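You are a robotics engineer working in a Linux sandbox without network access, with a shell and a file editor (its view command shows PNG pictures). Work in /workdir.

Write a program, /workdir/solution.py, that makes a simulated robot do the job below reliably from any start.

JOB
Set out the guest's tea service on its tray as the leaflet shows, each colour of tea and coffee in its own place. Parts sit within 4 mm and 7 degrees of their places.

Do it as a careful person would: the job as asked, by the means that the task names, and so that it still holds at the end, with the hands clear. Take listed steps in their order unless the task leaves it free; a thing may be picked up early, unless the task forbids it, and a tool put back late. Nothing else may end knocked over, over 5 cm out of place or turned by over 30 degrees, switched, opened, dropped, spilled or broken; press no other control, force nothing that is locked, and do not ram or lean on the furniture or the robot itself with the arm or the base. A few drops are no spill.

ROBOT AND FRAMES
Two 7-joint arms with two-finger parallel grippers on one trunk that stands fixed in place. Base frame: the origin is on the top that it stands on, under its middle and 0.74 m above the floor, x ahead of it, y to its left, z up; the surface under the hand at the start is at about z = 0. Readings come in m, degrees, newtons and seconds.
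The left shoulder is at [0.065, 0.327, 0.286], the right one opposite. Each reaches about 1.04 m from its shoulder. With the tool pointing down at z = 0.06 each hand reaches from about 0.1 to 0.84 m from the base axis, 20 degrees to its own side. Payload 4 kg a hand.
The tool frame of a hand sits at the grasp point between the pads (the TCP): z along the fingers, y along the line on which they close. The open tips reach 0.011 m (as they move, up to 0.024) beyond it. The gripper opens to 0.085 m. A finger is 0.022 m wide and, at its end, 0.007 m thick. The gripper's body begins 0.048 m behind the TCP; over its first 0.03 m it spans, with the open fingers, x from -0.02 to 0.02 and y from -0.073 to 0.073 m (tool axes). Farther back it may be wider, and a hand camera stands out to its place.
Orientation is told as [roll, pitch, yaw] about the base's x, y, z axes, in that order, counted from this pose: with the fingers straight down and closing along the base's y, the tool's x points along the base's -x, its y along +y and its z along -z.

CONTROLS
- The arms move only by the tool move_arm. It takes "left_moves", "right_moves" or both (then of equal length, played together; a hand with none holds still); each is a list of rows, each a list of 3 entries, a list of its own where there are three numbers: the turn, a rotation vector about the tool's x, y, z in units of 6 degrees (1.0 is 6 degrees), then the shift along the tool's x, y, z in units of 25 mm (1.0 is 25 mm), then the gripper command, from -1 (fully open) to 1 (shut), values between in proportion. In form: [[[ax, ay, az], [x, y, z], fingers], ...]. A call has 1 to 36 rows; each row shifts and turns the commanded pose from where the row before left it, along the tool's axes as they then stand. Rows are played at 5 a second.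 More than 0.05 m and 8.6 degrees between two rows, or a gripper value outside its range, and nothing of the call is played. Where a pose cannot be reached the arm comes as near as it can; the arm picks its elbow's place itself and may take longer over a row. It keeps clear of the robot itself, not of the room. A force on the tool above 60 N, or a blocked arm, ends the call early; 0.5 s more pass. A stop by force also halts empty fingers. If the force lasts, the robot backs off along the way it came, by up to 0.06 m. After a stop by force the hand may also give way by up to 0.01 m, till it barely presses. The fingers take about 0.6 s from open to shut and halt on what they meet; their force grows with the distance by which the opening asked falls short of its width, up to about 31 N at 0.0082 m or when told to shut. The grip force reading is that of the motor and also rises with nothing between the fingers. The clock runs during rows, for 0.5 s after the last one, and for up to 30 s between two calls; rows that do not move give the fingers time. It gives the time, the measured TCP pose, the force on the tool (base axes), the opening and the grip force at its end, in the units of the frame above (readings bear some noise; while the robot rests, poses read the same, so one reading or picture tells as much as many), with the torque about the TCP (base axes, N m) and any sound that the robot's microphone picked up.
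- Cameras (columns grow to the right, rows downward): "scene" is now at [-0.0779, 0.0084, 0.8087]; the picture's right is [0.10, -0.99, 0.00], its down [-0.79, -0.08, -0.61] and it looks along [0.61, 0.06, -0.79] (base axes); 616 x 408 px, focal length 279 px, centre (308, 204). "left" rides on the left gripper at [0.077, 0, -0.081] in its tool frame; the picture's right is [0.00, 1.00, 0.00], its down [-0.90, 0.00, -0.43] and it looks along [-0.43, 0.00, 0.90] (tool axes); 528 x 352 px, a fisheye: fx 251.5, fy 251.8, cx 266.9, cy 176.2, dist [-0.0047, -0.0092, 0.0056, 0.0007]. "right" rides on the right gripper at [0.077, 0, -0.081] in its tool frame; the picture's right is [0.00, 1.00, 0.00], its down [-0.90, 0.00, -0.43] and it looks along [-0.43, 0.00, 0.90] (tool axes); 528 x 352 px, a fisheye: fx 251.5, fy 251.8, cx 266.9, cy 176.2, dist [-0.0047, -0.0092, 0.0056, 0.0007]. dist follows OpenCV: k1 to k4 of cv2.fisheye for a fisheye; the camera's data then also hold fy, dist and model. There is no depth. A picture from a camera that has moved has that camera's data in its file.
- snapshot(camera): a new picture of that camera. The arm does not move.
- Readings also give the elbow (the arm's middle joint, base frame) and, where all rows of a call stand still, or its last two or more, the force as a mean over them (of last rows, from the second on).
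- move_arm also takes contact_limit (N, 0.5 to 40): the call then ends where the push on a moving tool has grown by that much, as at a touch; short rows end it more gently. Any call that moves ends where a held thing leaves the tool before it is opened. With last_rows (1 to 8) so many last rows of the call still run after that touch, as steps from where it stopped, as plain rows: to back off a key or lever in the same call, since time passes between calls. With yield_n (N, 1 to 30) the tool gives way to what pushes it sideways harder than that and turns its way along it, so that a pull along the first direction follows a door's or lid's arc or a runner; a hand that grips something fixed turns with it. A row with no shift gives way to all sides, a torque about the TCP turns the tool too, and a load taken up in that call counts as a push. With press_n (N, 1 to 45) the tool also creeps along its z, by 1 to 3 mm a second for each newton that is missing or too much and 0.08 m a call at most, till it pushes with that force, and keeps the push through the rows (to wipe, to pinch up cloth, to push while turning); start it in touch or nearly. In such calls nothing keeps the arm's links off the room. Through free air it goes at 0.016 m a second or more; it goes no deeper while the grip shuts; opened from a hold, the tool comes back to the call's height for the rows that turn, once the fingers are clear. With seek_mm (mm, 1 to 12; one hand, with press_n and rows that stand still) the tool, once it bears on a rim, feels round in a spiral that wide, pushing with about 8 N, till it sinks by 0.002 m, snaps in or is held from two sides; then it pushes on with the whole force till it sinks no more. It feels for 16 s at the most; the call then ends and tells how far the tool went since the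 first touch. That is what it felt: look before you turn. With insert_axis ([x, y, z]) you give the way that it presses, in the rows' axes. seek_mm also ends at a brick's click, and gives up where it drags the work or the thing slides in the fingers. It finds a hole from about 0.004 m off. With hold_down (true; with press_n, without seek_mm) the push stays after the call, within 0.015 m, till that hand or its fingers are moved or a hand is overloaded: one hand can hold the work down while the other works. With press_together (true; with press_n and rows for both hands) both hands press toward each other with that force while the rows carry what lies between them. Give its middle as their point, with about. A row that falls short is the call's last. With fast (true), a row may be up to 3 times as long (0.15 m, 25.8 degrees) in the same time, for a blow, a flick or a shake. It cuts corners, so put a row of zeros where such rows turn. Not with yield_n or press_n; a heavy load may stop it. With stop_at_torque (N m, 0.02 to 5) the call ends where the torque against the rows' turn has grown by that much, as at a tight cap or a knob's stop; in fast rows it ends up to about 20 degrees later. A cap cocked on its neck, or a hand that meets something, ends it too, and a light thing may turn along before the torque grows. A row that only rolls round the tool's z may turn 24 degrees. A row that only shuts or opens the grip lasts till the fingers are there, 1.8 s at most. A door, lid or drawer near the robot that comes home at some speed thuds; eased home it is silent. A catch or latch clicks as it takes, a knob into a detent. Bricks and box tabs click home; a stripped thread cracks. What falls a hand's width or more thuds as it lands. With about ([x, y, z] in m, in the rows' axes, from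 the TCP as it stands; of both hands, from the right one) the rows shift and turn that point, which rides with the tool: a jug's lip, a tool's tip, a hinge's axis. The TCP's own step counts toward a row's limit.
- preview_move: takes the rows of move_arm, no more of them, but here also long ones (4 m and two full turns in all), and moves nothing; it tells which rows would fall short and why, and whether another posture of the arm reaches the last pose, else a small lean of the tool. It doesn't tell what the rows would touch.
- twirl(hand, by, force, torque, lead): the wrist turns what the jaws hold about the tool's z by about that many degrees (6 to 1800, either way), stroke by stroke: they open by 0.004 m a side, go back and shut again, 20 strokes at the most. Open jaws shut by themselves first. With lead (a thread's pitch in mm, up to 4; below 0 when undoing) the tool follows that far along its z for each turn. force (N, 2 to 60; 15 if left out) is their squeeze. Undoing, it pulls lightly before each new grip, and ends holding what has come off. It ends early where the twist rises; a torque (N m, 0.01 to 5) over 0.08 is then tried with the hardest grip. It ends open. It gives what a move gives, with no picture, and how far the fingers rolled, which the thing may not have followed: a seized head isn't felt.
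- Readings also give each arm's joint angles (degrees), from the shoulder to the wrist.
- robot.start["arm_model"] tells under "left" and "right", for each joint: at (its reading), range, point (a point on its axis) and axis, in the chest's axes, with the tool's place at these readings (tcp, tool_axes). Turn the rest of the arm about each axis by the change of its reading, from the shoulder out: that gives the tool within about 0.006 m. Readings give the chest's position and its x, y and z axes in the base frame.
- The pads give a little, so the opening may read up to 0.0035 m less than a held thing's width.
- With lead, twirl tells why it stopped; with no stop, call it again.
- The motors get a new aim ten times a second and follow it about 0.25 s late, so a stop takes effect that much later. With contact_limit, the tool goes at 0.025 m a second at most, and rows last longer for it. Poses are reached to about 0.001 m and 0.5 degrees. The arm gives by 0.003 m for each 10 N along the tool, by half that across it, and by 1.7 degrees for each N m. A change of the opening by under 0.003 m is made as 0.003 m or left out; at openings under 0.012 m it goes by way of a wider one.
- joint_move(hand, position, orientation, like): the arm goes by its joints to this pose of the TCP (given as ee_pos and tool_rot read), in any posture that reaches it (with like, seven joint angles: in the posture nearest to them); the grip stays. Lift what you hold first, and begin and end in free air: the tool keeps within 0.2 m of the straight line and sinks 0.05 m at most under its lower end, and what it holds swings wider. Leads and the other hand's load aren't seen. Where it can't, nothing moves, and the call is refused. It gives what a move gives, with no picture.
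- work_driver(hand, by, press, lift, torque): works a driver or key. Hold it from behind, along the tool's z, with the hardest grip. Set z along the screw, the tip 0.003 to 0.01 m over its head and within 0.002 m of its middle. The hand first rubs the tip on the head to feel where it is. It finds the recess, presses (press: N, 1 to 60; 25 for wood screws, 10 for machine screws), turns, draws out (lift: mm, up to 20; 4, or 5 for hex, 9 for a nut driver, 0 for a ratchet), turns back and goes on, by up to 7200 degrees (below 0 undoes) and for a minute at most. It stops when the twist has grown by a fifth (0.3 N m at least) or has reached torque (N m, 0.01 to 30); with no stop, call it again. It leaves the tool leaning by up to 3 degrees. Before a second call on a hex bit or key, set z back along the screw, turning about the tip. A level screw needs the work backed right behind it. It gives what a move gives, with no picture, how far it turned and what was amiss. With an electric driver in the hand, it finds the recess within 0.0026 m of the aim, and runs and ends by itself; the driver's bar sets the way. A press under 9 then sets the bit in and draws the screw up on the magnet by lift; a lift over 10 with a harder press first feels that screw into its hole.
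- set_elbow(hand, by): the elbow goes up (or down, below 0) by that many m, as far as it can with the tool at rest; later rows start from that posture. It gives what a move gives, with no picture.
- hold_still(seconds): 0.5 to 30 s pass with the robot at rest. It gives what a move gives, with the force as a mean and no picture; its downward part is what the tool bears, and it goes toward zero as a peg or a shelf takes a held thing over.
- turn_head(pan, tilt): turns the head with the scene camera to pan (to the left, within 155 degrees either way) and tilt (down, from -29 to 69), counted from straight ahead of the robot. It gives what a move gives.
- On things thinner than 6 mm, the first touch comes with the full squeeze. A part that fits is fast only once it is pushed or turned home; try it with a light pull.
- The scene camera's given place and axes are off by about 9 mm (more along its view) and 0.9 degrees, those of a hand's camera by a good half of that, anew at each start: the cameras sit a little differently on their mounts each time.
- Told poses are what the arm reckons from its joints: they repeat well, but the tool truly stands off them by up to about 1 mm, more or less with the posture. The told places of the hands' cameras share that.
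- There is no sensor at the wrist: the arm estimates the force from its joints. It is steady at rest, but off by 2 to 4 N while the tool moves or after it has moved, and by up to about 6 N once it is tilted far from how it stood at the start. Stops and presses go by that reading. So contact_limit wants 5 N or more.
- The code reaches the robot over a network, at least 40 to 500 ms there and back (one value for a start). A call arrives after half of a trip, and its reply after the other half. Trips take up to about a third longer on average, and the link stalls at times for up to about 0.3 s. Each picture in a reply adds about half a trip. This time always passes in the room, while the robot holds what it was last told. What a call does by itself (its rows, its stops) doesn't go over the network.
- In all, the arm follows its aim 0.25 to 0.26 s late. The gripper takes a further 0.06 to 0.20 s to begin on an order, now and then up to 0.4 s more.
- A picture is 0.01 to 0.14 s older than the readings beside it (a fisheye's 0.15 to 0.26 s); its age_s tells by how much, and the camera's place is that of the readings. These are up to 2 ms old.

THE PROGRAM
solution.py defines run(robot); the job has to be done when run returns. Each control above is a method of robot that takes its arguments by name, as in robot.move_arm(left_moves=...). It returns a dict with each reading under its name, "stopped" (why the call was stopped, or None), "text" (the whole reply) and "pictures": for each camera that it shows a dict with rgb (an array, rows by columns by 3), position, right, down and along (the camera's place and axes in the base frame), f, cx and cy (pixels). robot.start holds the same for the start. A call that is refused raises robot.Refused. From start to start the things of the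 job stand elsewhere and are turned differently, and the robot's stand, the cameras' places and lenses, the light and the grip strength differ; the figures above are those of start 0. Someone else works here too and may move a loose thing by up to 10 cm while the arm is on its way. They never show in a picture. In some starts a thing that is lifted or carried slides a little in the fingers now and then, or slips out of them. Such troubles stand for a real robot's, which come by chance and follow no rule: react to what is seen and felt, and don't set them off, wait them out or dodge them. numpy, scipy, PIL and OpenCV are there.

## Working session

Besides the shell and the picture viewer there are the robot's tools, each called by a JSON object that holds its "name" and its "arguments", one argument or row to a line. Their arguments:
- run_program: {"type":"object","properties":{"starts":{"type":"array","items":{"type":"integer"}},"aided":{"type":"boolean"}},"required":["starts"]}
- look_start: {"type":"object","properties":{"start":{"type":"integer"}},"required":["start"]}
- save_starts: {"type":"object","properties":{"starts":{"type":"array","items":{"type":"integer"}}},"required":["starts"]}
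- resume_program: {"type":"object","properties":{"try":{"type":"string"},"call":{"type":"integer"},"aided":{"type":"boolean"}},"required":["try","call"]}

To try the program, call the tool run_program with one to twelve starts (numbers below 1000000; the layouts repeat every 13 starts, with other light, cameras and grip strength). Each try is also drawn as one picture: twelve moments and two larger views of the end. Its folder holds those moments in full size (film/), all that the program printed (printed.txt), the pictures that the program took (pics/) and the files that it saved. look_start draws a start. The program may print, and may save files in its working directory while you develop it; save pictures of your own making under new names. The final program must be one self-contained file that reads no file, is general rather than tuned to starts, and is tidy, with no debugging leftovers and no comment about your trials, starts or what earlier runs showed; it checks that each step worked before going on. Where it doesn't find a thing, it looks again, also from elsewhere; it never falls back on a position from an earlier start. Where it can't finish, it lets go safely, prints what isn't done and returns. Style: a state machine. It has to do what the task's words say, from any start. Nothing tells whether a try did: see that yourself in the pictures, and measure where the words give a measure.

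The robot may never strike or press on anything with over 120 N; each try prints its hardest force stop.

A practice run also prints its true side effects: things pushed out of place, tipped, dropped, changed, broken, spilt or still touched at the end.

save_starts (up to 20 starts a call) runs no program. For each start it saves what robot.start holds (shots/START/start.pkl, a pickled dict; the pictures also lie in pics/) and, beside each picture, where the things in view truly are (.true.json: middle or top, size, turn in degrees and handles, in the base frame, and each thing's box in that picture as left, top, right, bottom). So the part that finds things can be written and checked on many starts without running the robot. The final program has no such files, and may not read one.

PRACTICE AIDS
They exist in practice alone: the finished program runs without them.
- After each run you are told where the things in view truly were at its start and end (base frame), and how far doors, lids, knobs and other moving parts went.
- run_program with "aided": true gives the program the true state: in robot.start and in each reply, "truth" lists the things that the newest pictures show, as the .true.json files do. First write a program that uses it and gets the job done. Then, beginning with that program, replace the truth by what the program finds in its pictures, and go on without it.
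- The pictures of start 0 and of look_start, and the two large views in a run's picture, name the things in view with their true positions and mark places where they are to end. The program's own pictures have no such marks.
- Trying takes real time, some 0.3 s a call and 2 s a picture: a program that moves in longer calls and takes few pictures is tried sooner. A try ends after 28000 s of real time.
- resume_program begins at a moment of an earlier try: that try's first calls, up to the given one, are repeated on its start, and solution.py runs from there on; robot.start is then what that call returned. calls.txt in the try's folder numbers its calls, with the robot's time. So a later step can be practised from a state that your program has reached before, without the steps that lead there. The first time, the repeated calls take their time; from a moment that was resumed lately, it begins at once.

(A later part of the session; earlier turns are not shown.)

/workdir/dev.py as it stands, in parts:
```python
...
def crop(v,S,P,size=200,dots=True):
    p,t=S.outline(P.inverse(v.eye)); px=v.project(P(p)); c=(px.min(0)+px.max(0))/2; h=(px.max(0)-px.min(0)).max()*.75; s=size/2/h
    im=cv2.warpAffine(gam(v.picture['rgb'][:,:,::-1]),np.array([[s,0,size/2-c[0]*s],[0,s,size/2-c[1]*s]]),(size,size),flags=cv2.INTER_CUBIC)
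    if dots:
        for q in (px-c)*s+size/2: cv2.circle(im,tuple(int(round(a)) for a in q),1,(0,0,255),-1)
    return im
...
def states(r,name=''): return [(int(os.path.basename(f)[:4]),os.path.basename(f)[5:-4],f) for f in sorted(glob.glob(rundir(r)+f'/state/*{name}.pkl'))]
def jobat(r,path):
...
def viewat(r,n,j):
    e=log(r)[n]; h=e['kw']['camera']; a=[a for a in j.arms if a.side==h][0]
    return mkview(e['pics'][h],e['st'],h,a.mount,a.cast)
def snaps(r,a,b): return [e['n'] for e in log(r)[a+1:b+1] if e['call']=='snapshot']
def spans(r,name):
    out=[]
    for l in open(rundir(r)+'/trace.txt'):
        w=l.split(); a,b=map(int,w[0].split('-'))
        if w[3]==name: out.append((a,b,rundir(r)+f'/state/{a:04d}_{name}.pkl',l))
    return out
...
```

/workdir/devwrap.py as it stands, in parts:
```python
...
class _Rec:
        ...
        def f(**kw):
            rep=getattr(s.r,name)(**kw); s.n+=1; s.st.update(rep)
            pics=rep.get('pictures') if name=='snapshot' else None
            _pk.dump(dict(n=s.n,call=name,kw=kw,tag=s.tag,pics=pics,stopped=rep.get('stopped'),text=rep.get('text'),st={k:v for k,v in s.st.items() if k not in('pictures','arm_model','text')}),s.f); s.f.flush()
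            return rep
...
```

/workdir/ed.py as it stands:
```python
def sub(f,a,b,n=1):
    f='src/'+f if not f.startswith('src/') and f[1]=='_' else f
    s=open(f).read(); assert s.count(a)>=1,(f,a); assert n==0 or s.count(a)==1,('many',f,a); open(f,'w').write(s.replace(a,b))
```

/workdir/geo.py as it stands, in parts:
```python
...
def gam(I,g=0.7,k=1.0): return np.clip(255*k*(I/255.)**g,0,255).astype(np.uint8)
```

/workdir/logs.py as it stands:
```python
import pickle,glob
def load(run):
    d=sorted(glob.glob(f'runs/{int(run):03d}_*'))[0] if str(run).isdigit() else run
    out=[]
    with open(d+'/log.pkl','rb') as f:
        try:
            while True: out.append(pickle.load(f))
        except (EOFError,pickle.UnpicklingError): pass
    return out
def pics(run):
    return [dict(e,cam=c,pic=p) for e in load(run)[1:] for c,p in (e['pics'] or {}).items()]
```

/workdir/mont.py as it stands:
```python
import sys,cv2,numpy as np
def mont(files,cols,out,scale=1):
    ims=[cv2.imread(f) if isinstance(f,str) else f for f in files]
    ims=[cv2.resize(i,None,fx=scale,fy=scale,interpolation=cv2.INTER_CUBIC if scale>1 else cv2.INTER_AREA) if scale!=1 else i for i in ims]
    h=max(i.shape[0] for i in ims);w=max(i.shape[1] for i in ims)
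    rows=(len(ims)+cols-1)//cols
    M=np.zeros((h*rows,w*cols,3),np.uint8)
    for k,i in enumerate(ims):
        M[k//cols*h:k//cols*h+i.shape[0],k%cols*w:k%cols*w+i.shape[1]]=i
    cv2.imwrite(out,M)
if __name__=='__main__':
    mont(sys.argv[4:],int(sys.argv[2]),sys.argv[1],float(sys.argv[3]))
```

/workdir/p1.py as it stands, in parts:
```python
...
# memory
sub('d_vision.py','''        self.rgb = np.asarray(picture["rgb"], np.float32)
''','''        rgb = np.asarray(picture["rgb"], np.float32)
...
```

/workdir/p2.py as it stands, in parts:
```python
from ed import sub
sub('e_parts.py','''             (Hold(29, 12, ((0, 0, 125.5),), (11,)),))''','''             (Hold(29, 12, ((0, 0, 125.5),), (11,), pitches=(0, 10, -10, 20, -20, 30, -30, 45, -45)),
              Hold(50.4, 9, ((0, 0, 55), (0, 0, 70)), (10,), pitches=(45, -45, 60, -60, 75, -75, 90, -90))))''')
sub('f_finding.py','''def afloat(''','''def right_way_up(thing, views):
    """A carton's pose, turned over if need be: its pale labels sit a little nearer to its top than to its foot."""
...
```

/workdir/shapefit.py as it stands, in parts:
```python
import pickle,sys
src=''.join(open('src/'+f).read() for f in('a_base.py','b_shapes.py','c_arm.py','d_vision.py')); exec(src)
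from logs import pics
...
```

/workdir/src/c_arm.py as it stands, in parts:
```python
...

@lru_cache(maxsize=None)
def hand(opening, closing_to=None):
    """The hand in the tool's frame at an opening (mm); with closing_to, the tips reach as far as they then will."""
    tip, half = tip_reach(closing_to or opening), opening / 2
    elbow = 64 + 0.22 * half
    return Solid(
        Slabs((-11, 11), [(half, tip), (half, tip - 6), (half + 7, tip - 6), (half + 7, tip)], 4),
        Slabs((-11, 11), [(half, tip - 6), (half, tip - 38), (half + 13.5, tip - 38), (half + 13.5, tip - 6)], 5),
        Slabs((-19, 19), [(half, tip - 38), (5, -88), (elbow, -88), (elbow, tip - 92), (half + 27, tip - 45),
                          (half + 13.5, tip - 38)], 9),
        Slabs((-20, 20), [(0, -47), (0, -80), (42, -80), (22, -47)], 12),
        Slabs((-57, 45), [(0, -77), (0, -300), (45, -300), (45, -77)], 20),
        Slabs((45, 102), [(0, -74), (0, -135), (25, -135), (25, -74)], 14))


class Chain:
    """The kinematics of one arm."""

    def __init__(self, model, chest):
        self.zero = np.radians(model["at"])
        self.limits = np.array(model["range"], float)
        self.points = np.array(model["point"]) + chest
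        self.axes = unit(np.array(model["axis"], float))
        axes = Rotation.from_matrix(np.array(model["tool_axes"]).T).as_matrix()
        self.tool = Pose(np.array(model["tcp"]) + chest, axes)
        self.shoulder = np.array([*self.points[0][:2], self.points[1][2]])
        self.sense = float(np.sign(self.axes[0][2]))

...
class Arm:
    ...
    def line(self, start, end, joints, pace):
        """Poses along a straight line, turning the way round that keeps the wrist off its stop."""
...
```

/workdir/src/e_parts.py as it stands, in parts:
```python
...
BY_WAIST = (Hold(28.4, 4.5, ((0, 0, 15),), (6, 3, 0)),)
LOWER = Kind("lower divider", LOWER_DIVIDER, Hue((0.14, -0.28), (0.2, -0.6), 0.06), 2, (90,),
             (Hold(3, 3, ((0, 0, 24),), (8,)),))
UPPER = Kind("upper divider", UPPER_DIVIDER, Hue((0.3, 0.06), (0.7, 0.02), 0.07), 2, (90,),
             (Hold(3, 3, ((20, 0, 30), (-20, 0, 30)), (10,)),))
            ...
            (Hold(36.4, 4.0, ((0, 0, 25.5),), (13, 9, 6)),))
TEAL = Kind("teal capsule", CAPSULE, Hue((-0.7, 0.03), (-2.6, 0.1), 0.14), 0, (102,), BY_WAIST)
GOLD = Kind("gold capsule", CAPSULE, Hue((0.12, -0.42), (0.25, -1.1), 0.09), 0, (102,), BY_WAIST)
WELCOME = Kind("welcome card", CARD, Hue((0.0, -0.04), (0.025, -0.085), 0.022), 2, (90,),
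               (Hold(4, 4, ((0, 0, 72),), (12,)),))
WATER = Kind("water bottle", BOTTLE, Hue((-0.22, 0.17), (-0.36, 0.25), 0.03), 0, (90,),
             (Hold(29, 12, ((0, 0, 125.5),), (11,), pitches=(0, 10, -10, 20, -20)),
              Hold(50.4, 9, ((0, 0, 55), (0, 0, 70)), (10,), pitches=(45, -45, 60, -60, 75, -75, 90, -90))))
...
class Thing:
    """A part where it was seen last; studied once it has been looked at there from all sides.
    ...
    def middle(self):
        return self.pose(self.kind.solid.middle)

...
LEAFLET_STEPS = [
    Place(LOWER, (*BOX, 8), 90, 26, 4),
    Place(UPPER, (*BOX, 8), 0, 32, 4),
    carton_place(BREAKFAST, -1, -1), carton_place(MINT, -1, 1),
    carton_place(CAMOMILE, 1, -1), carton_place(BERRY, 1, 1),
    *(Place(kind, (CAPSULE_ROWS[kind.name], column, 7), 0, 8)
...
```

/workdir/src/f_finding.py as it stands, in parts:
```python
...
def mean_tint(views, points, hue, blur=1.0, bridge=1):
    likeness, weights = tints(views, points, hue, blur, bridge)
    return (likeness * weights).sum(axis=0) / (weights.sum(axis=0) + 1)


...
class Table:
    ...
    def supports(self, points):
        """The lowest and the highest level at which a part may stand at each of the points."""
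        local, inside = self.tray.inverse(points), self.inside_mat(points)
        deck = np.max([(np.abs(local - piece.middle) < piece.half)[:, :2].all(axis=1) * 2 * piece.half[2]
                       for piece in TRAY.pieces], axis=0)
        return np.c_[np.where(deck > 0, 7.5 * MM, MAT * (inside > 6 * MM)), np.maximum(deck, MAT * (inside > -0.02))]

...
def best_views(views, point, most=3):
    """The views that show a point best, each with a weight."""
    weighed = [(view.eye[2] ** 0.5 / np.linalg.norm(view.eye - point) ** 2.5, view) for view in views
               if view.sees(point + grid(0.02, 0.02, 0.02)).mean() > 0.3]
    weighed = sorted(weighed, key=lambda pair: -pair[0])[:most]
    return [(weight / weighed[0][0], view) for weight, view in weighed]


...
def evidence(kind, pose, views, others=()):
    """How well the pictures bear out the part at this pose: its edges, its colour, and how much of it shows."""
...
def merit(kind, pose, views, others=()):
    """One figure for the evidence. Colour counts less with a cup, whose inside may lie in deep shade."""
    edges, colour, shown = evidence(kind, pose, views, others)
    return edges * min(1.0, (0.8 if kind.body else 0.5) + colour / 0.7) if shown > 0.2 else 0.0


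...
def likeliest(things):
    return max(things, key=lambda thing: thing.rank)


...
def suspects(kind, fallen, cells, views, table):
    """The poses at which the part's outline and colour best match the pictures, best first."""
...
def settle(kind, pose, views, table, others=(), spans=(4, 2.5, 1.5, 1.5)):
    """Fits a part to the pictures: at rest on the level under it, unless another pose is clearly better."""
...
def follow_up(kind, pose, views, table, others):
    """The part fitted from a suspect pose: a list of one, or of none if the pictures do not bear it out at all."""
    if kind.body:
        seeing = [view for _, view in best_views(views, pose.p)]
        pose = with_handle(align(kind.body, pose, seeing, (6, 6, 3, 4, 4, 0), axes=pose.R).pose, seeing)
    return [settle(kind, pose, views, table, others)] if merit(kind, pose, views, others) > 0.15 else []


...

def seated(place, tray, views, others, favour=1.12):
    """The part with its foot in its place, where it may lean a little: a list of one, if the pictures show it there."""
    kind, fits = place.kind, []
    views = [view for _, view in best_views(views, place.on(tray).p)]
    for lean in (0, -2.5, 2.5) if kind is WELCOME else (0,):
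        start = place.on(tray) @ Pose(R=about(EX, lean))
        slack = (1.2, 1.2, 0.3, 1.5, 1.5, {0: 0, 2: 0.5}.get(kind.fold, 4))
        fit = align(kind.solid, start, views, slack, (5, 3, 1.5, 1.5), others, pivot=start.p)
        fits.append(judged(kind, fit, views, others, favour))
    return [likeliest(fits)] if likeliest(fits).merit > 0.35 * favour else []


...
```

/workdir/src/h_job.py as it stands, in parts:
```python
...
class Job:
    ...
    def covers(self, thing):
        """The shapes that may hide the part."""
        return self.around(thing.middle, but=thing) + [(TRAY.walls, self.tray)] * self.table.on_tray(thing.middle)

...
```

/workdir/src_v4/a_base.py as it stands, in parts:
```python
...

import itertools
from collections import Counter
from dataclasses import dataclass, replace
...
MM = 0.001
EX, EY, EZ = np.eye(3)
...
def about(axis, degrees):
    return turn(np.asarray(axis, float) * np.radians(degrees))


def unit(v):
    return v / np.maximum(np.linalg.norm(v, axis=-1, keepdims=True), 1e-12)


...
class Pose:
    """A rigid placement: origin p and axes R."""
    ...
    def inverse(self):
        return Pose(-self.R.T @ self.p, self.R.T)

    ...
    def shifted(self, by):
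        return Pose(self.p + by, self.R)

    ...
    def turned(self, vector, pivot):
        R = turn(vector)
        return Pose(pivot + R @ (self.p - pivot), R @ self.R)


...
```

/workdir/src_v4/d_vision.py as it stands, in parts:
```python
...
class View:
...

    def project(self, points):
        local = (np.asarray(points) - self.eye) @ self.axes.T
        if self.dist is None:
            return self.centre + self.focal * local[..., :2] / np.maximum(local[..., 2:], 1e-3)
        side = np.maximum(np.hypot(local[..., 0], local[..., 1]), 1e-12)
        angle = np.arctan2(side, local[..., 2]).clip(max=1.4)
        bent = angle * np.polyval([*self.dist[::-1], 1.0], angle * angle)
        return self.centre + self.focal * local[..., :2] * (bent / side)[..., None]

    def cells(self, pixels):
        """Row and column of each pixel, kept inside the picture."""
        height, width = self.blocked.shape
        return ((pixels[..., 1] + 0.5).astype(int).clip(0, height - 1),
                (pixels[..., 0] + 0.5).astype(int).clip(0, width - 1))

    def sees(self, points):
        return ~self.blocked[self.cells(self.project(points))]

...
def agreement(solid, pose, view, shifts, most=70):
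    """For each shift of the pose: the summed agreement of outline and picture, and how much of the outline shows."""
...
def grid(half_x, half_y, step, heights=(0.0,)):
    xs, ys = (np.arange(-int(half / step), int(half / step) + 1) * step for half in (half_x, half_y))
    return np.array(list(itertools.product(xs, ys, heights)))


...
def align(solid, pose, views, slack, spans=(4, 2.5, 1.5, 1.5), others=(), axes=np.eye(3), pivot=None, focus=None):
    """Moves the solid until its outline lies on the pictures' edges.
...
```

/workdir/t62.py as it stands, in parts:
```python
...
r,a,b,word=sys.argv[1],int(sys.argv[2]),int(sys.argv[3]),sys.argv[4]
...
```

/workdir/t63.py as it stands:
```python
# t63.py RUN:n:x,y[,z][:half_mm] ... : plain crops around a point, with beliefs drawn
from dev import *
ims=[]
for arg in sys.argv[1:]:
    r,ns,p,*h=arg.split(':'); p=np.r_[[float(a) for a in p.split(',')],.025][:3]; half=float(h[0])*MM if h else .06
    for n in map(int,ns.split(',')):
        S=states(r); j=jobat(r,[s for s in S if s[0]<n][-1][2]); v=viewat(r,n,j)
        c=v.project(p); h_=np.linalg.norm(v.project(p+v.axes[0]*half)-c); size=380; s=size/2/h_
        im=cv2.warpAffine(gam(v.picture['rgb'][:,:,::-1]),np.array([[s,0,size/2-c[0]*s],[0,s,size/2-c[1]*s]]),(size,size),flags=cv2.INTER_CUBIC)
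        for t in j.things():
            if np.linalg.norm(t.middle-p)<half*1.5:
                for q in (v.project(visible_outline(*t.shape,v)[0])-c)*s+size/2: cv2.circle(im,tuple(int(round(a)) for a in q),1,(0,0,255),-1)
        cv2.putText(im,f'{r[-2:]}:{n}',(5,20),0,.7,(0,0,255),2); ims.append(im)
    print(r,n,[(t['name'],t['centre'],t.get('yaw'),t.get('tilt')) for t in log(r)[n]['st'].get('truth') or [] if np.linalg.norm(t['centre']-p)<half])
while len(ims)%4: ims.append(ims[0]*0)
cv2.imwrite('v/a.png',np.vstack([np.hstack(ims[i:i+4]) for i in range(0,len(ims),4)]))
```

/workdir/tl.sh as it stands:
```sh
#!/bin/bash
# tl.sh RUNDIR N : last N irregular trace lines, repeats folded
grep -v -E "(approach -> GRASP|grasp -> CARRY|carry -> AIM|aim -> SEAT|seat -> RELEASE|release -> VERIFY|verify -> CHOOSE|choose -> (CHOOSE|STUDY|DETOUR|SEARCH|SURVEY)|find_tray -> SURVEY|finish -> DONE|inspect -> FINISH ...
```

View /workdir/v/a.png

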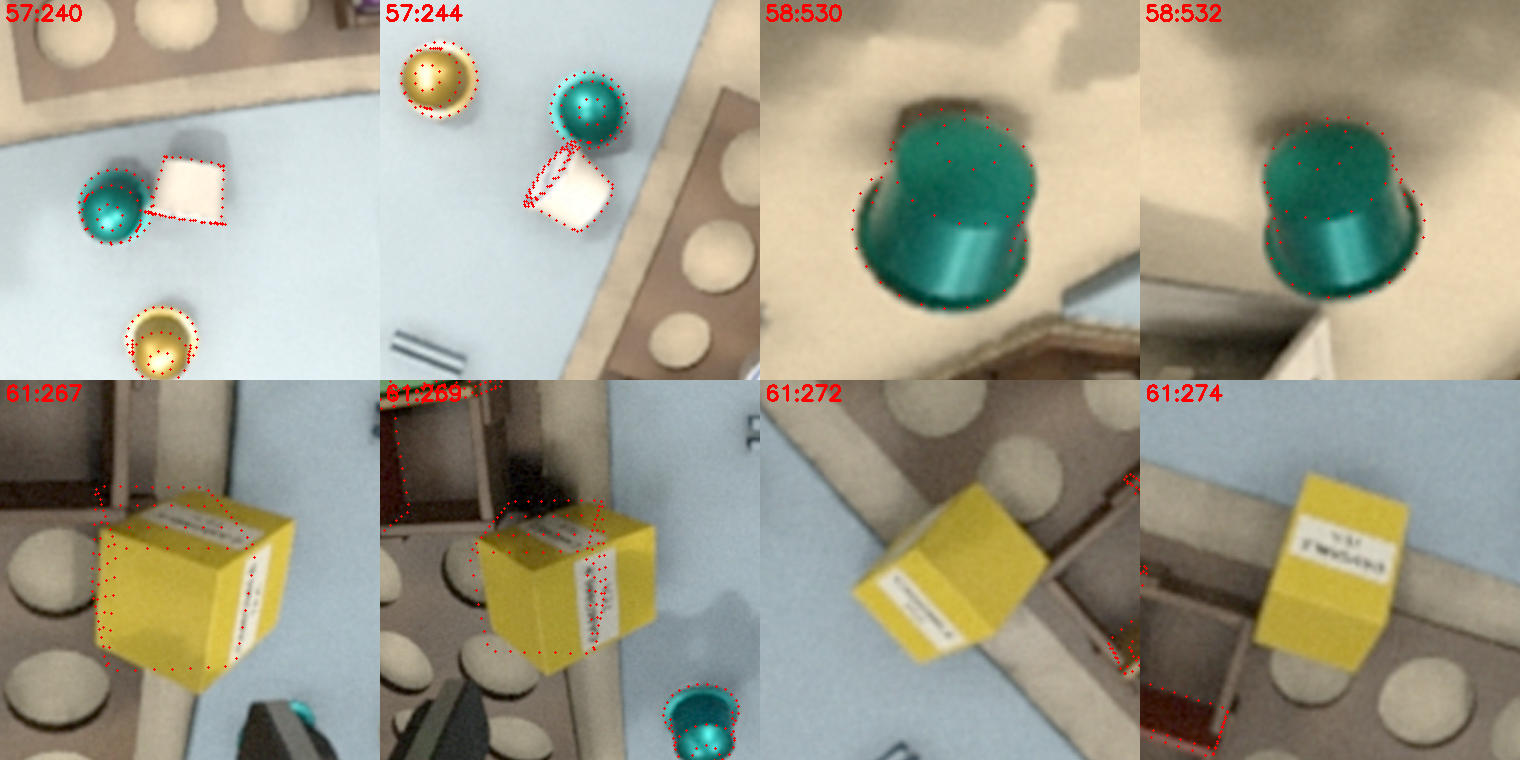

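```bash
cd /workdir && cp -r src src_v5
python3 - <<'E'
from ed import sub
sub('d_vision.py','''    def project(self, points):
''','''    def softened(self):
        """The view with wider edges, which a rough guess of an outline still meets."""
        view = copy.copy(self)
        view.flow = cv2.GaussianBlur(self.flow, (0, 0), 1.8)
        return view

    def project(self, points):
''')
sub('a_base.py','import itertools\n','import copy\nimport itertools\n')
sub('f_finding.py','''def seated(place, tray''','''@lru_cache(maxsize=None)
def attitudes(kind):
    """Axes that are spread evenly over all the ways in which the part can be turned."""
    step = min(np.degrees(9 * MM / kind.solid.reach), 15)
    return [about(EZ, yaw) @ about(EY, tilt) @ about(EZ, spin) for tilt in np.arange(step / 2, 180, step)
            for yaw in np.arange(0, 360, step / np.sin(np.radians(tilt)))
            for spin in (np.arange(0, 360 / kind.fold, step) if kind.fold > 1 else [0])]


def tumbled(kind, point, views, table, others):
    """Fits of a part near the point, however it may lean."""
    body, seeing = kind.body or kind.solid, [view for _, view in best_views(views, point)]
    if not seeing:
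        return []
    soft, ray = [view.softened() for view in seeing], unit(point - seeing[0].eye)
    deep = np.vstack([grid(3 * MM, 3 * MM, 3 * MM) + ray * depth * MM for depth in range(-24, 25, 4)])
    poses = [Pose(point - R @ body.middle, R) for R in attitudes(kind)]
    for looks, shifts, keep in ((soft[:1], grid(0.016, 0.016, 0.004), 80), (soft, deep, 16)):
        scores = [sum(agreement(body, pose, view, shifts, 50)[0] for view in looks) for pose in poses]
        poses = [poses[i].shifted(shifts[scores[i].argmax()]) for i in np.argsort(-np.max(scores, axis=1))[:keep]]
    fits = [align(body, pose, seeing, (6, 6, 6, 10, 10, 10 * (kind.fold > 1)), (6, 4, 2.5, 1.5), others, pose.R)
            for pose in poses]
    return [thing for fit in sorted(fits, key=lambda fit: -fit.support)[:3]
            for thing in follow_up(kind, fit.pose, views, table, others)]


def seated(place, tray''')
sub('e_parts.py','0.14), 0, (102,), BY_WAIST)','0.14), 0, (102, 141, 180), BY_WAIST)')
sub('e_parts.py','0.09), 0, (102,), BY_WAIST)','0.09), 0, (102, 141, 180), BY_WAIST)')
E
cat > t64.py <<'E'
# t64.py RUN:state:n[:word] ... : tumbled() on the views of that state
from dev import *
rows=[]
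for arg in sys.argv[1:]:
    r,name,n,*w=arg.split(':'); a,b,f,l=[s for s in spans(r,name) if s[0]==int(n)][0]
    j=jobat(r,f); th=j.subject if name=='study' else j.plan.thing
    if w: k=[p.kind for p in LEAFLET_STEPS if w[0] in p.kind.name][0]; th=Thing(k,Pose(np.array([float(x) for x in w[1].split(',')])-k.solid.middle))
    V=[viewat(r,n,j) for n in snaps(r,a,b)]; t0=time.time()
    F=tumbled(th.kind,th.middle,V,j.table,j.covers(th)); dt=time.time()-t0
    s0=settle(th.kind,th.pose,V,j.table,j.covers(th),(8,4,2.5,1.5,1.5))
    d=lambda f:f"{f.middle.round(3)} z{f.pose.R[:,2].round(2)} t{f.pose.tilt:.0f} m{f.merit:.2f} r{f.rank:.2f}"
    print(arg,f'{dt:.1f}s local',d(s0)); [print('    ',d(f)) for f in F]
    s=likeliest(F+[s0])
    row=[c for w,v in best_views(V,s.middle) for c in (crop(v,s.kind.solid,s.pose,200),)]
    rows.append(np.hstack(row+[row[0]*0]*(3-len(row))))
if len(rows)%2: rows.append(rows[0]*0)
cv2.imwrite('v/a.png',np.vstack([np.hstack(rows[i:i+2]) for i in range(0,len(rows),2)]))
E
python3 t64.py 026_start61:study:348 026_start61:search:269 026_start56:study:460 026_start58:study:516 026_start57:study:237 026_start52:study:113 026_start53:search:81:upper:0.465,0.35,0.03 026_start54:search:527:water:0.125,0.03,0.025
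```

```text
026_start61:study:348 4.5s local [0.529 0.634 0.025] z[-0. -0.  1.] t0 m0.54 r1.02
     [0.528 0.645 0.032] z[ 0.   -0.72  0.69] t46 m0.79 r1.64
     [0.528 0.645 0.032] z[ 0.    0.72 -0.69] t134 m0.72 r1.46
     [0.528 0.645 0.032] z[-0.    0.72 -0.69] t134 m0.73 r1.45
026_start61:search:269 4.1s local [0.528 0.636 0.025] z[ 0. -0.  1.] t0 m0.53 r1.04
     [0.528 0.646 0.032] z[-0.   -0.71  0.7 ] t46 m0.80 r1.66
     [0.528 0.646 0.032] z[-0.   -0.71  0.7 ] t46 m0.79 r1.66
     [0.528 0.646 0.032] z[-0.   -0.72  0.7 ] t46 m0.80 r1.68
026_start56:study:460 1.6s local [0.619 0.571 0.028] z[-0.85 -0.09 -0.51] t121 m0.47 r0.84
     [0.626 0.569 0.024] z[ 0.4  -0.48 -0.78] t141 m0.78 r1.63
     [0.625 0.569 0.024] z[ 0.39 -0.49 -0.78] t141 m0.78 r1.60
     [0.625 0.569 0.024] z[ 0.4  -0.48 -0.78] t141 m0.79 r1.61
026_start58:study:516 1.8s local [0.314 0.729 0.015] z[-0.26  0.94 -0.21] t102 m0.52 r1.22
     [0.314 0.731 0.014] z[0. 0. 1.] t0 m0.68 r1.15
     [0.306 0.726 0.015] z[-0.62 -0.11 -0.78] t141 m0.54 r1.05
     [0.312 0.727 0.014] z[ 0.  0. -1.] t180 m0.56 r0.90
026_start57:study:237 2.1s local [0.586 0.535 0.025] z[0.29 0.94 0.19] t79 m0.47 r1.13
     [0.585 0.534 0.022] z[ 0.  0. -1.] t180 m0.47 r0.90
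     [0.585 0.534 0.022] z[ 0.  0. -1.] t180 m0.47 r0.89
     [0.585 0.534 0.022] z[ 0.  0. -1.] t180 m0.47 r0.89
026_start52:study:113 3.6s local [0.474 0.267 0.028] z[ 0.45  0.89 -0.  ] t90 m0.81 r1.68
     [0.474 0.267 0.028] z[ 0.45  0.89 -0.  ] t90 m0.81 r1.69
     [0.474 0.267 0.028] z[ 0.45  0.89 -0.  ] t90 m0.81 r1.70
     [0.474 0.267 0.028] z[ 0.45  0.89 -0.  ] t90 m0.81 r1.68
026_start53:search:81:upper:0.465,0.35,0.03 17.6s local [0.46  0.359 0.041] z[ 0.04 -0.1   0.99] t6 m0.14 r0.43
     [0.46  0.344 0.03 ] z[-0.01  1.    0.  ] t90 m0.51 r1.48
     [0.46  0.344 0.03 ] z[-0.01  1.    0.  ] t90 m0.51 r1.49
     [0.46  0.344 0.03 ] z[-0.01  1.    0.  ] t90 m0.51 r1.48
026_start54:search:527:water:0.125,0.03,0.025 4.9s local [0.119 0.025 0.066] z[0. 0. 1.] t0 m0.11 r0.41
     [0.119 0.023 0.025] z[-0.38  0.93  0.  ] t90 m0.63 r1.34
     [0.119 0.023 0.025] z[-0.38  0.93  0.  ] t90 m0.62 r1.33
     [0.119 0.023 0.025] z[-0.38  0.93  0.  ] t90 m0.62 r1.33
```

View /workdir/v/a.png

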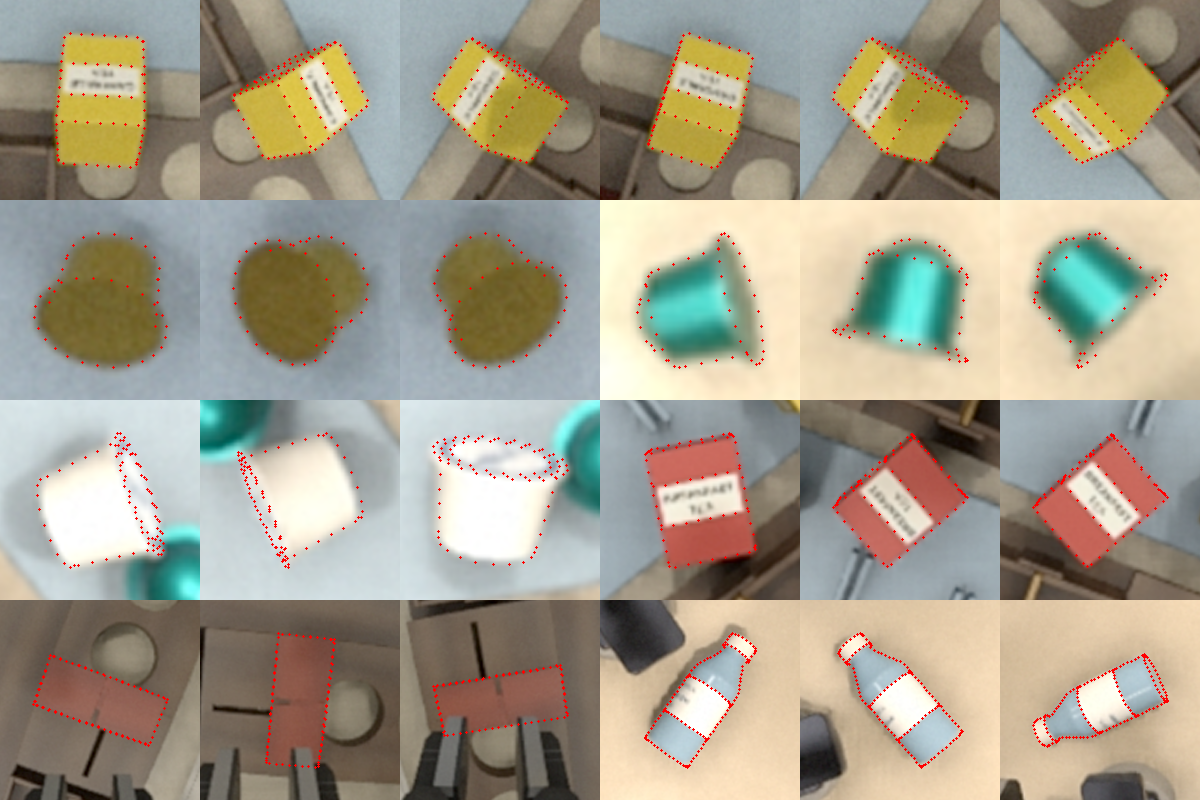

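```bash
cd /workdir && python3 - <<'E'
from dev import *
for r,n,k,p in(('026_start53',81,UPPER,(.46,.343,.028)),('026_start54',527,WATER,(.119,.023,.025))):
    a,b,f,l=[s for s in spans(r,'search') if s[0]==n][0]; j=jobat(r,f); V=[viewat(r,n,j) for n in snaps(r,a,b)]
    p=np.array(p); t=j.table; cells=t.cells[np.linalg.norm((t.cells-p)[:,:2],axis=1)<.16]
    print(mean_tint(V,p+grid(.01,.01,.01),k.hue,2.0).round(2),[ (v.chroma[v.cells(v.project(p+[.02,0,0]))]-v.cast).round(2) for v in V], t.supports(p[None]))
    for pose in suspects(k,True,cells,V,t)[:5]:
        F=follow_up(k,pose,V,t,[]); print(pose(k.solid.middle).round(3),pose.R[:,2].round(2),round(merit(k,pose,V),2),[(f.middle.round(3),round(f.merit,2),evidence(k,f.pose,V)) for f in F])
E
```

```text
[0.1  0.07 0.09 0.09 0.09 0.06 0.13 0.07 0.08] [array([ 0.54, -0.12]), array([ 0.52, -0.11]), array([ 0.59, -0.14])] [[0.0075 0.027 ]]
[0.   0.   0.28 0.   0.   0.12 0.   0.   0.01] [array([-0.05,  0.03]), array([-0.08,  0.08]), array([-0.06,  0.04])] [[0. 0.]]
[ 0.14  -0.031  0.025] [ 0.36 -0.93  0.  ] 0.18 [(array([ 0.141, -0.032,  0.025]), np.float64(0.18), (np.float64(0.2746483340557222), np.float64(0.11080930867917176), np.float64(2.963322726278539)))]
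[ 0.143 -0.031  0.025] [ 0.44 -0.9   0.  ] 0.17 [(array([ 0.141, -0.032,  0.025]), np.float64(0.18), (np.float64(0.27420054672087435), np.float64(0.11126596951566516), np.float64(2.9636505155546082)))]
[ 0.134 -0.016  0.025] [-0.3   0.95  0.  ] 0.19 [(array([ 0.135, -0.017,  0.025]), np.float64(0.19), (np.float64(0.23471212691188345), np.float64(0.1979084609001508), np.float64(2.9459824970340622)))]
[0.107 0.053 0.025] [-0.38  0.92  0.  ] 0.21 [(array([0.107, 0.053, 0.025]), np.float64(0.22), (np.float64(0.21255789479353057), np.float64(0.3653165157331553), np.float64(2.866405037205094)))]
[0.11  0.053 0.025] [-0.3   0.95  0.  ] 0.19 [(array([0.108, 0.053, 0.025]), np.float64(0.21), (np.float64(0.20844662341193743), np.float64(0.3768432306547024), np.float64(2.868320423739145)))]
```

```bash
cd /workdir && cat > t65.py <<'E'
from dev import *
# rectified faces of the thin parts, from the views that see them most squarely
ims=[]
for r in ('026_start53','026_start62','026_start54'):
    j=jobat(r,[s for s in states(r) if s[1]=='choose'][0][2]); ns=snaps(r,0,130)
    V=[viewat(r,n,j) for n in ns]
    for k in (LOWER,UPPER,WELCOME):
        th=[t for t in j.loose if t.kind is k][0]; P=th.pose; VV=V[:22]
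        if r.endswith('53') and k is UPPER:
            a,b,f,l=[s for s in spans(r,'search') if s[0]==81][0]; VV=[viewat(r,n,j) for n in snaps(r,a,b)]
            P=settle(k,Pose([.46,.323,.028],about(EX,-90)),VV,j.table).pose
        def q(v):
            d=P.inverse(v.eye)-k.solid.middle; return v.sees(P(k.solid.skin)).mean()**4*abs(d[1])/np.linalg.norm(d)**3
        v=max(VV,key=q); s=np.sign(P.inverse(v.eye)[1])
        X,Z=np.meshgrid(np.arange(-55,55,.33),np.arange(95,-5,-.33)); pts=np.stack([X,X*0+s*1.7,Z],-1)*MM
        px=v.project(P(pts)).astype(np.float32); I=cv2.remap(gam(v.picture['rgb'][:,:,::-1]),px[...,0],px[...,1],cv2.INTER_CUBIC)
        for z in range(0,95,10): cv2.putText(I,str(z),(0,int((95-z)*3)+3),0,.3,(0,0,255)); cv2.line(I,(15,int((95-z)*3.03)),(25,int((95-z)*3.03)),(0,0,255))
        ims.append(I); print(r,k.name,(v.chroma[v.cells(v.project(P(k.solid.core)))]-v.cast).mean(0).round(2))
cv2.imwrite('v/a.png',np.vstack([np.hstack(ims[i:i+3]) for i in range(0,len(ims),3)]))
E
python3 t65.py
```

```text
026_start53 lower divider [ 0.16 -0.3 ]
026_start53 upper divider [ 0.5 -0.1]
026_start53 welcome card [-0.02 -0.07]
026_start62 lower divider [ 0.17 -0.3 ]
026_start62 upper divider [0.25 0.07]
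026_start62 welcome card [-0.02 -0.06]
026_start54 lower divider [ 0.14 -0.27]
026_start54 upper divider [ 0.46 -0.  ]
026_start54 welcome card [ 0.02 -0.09]
```

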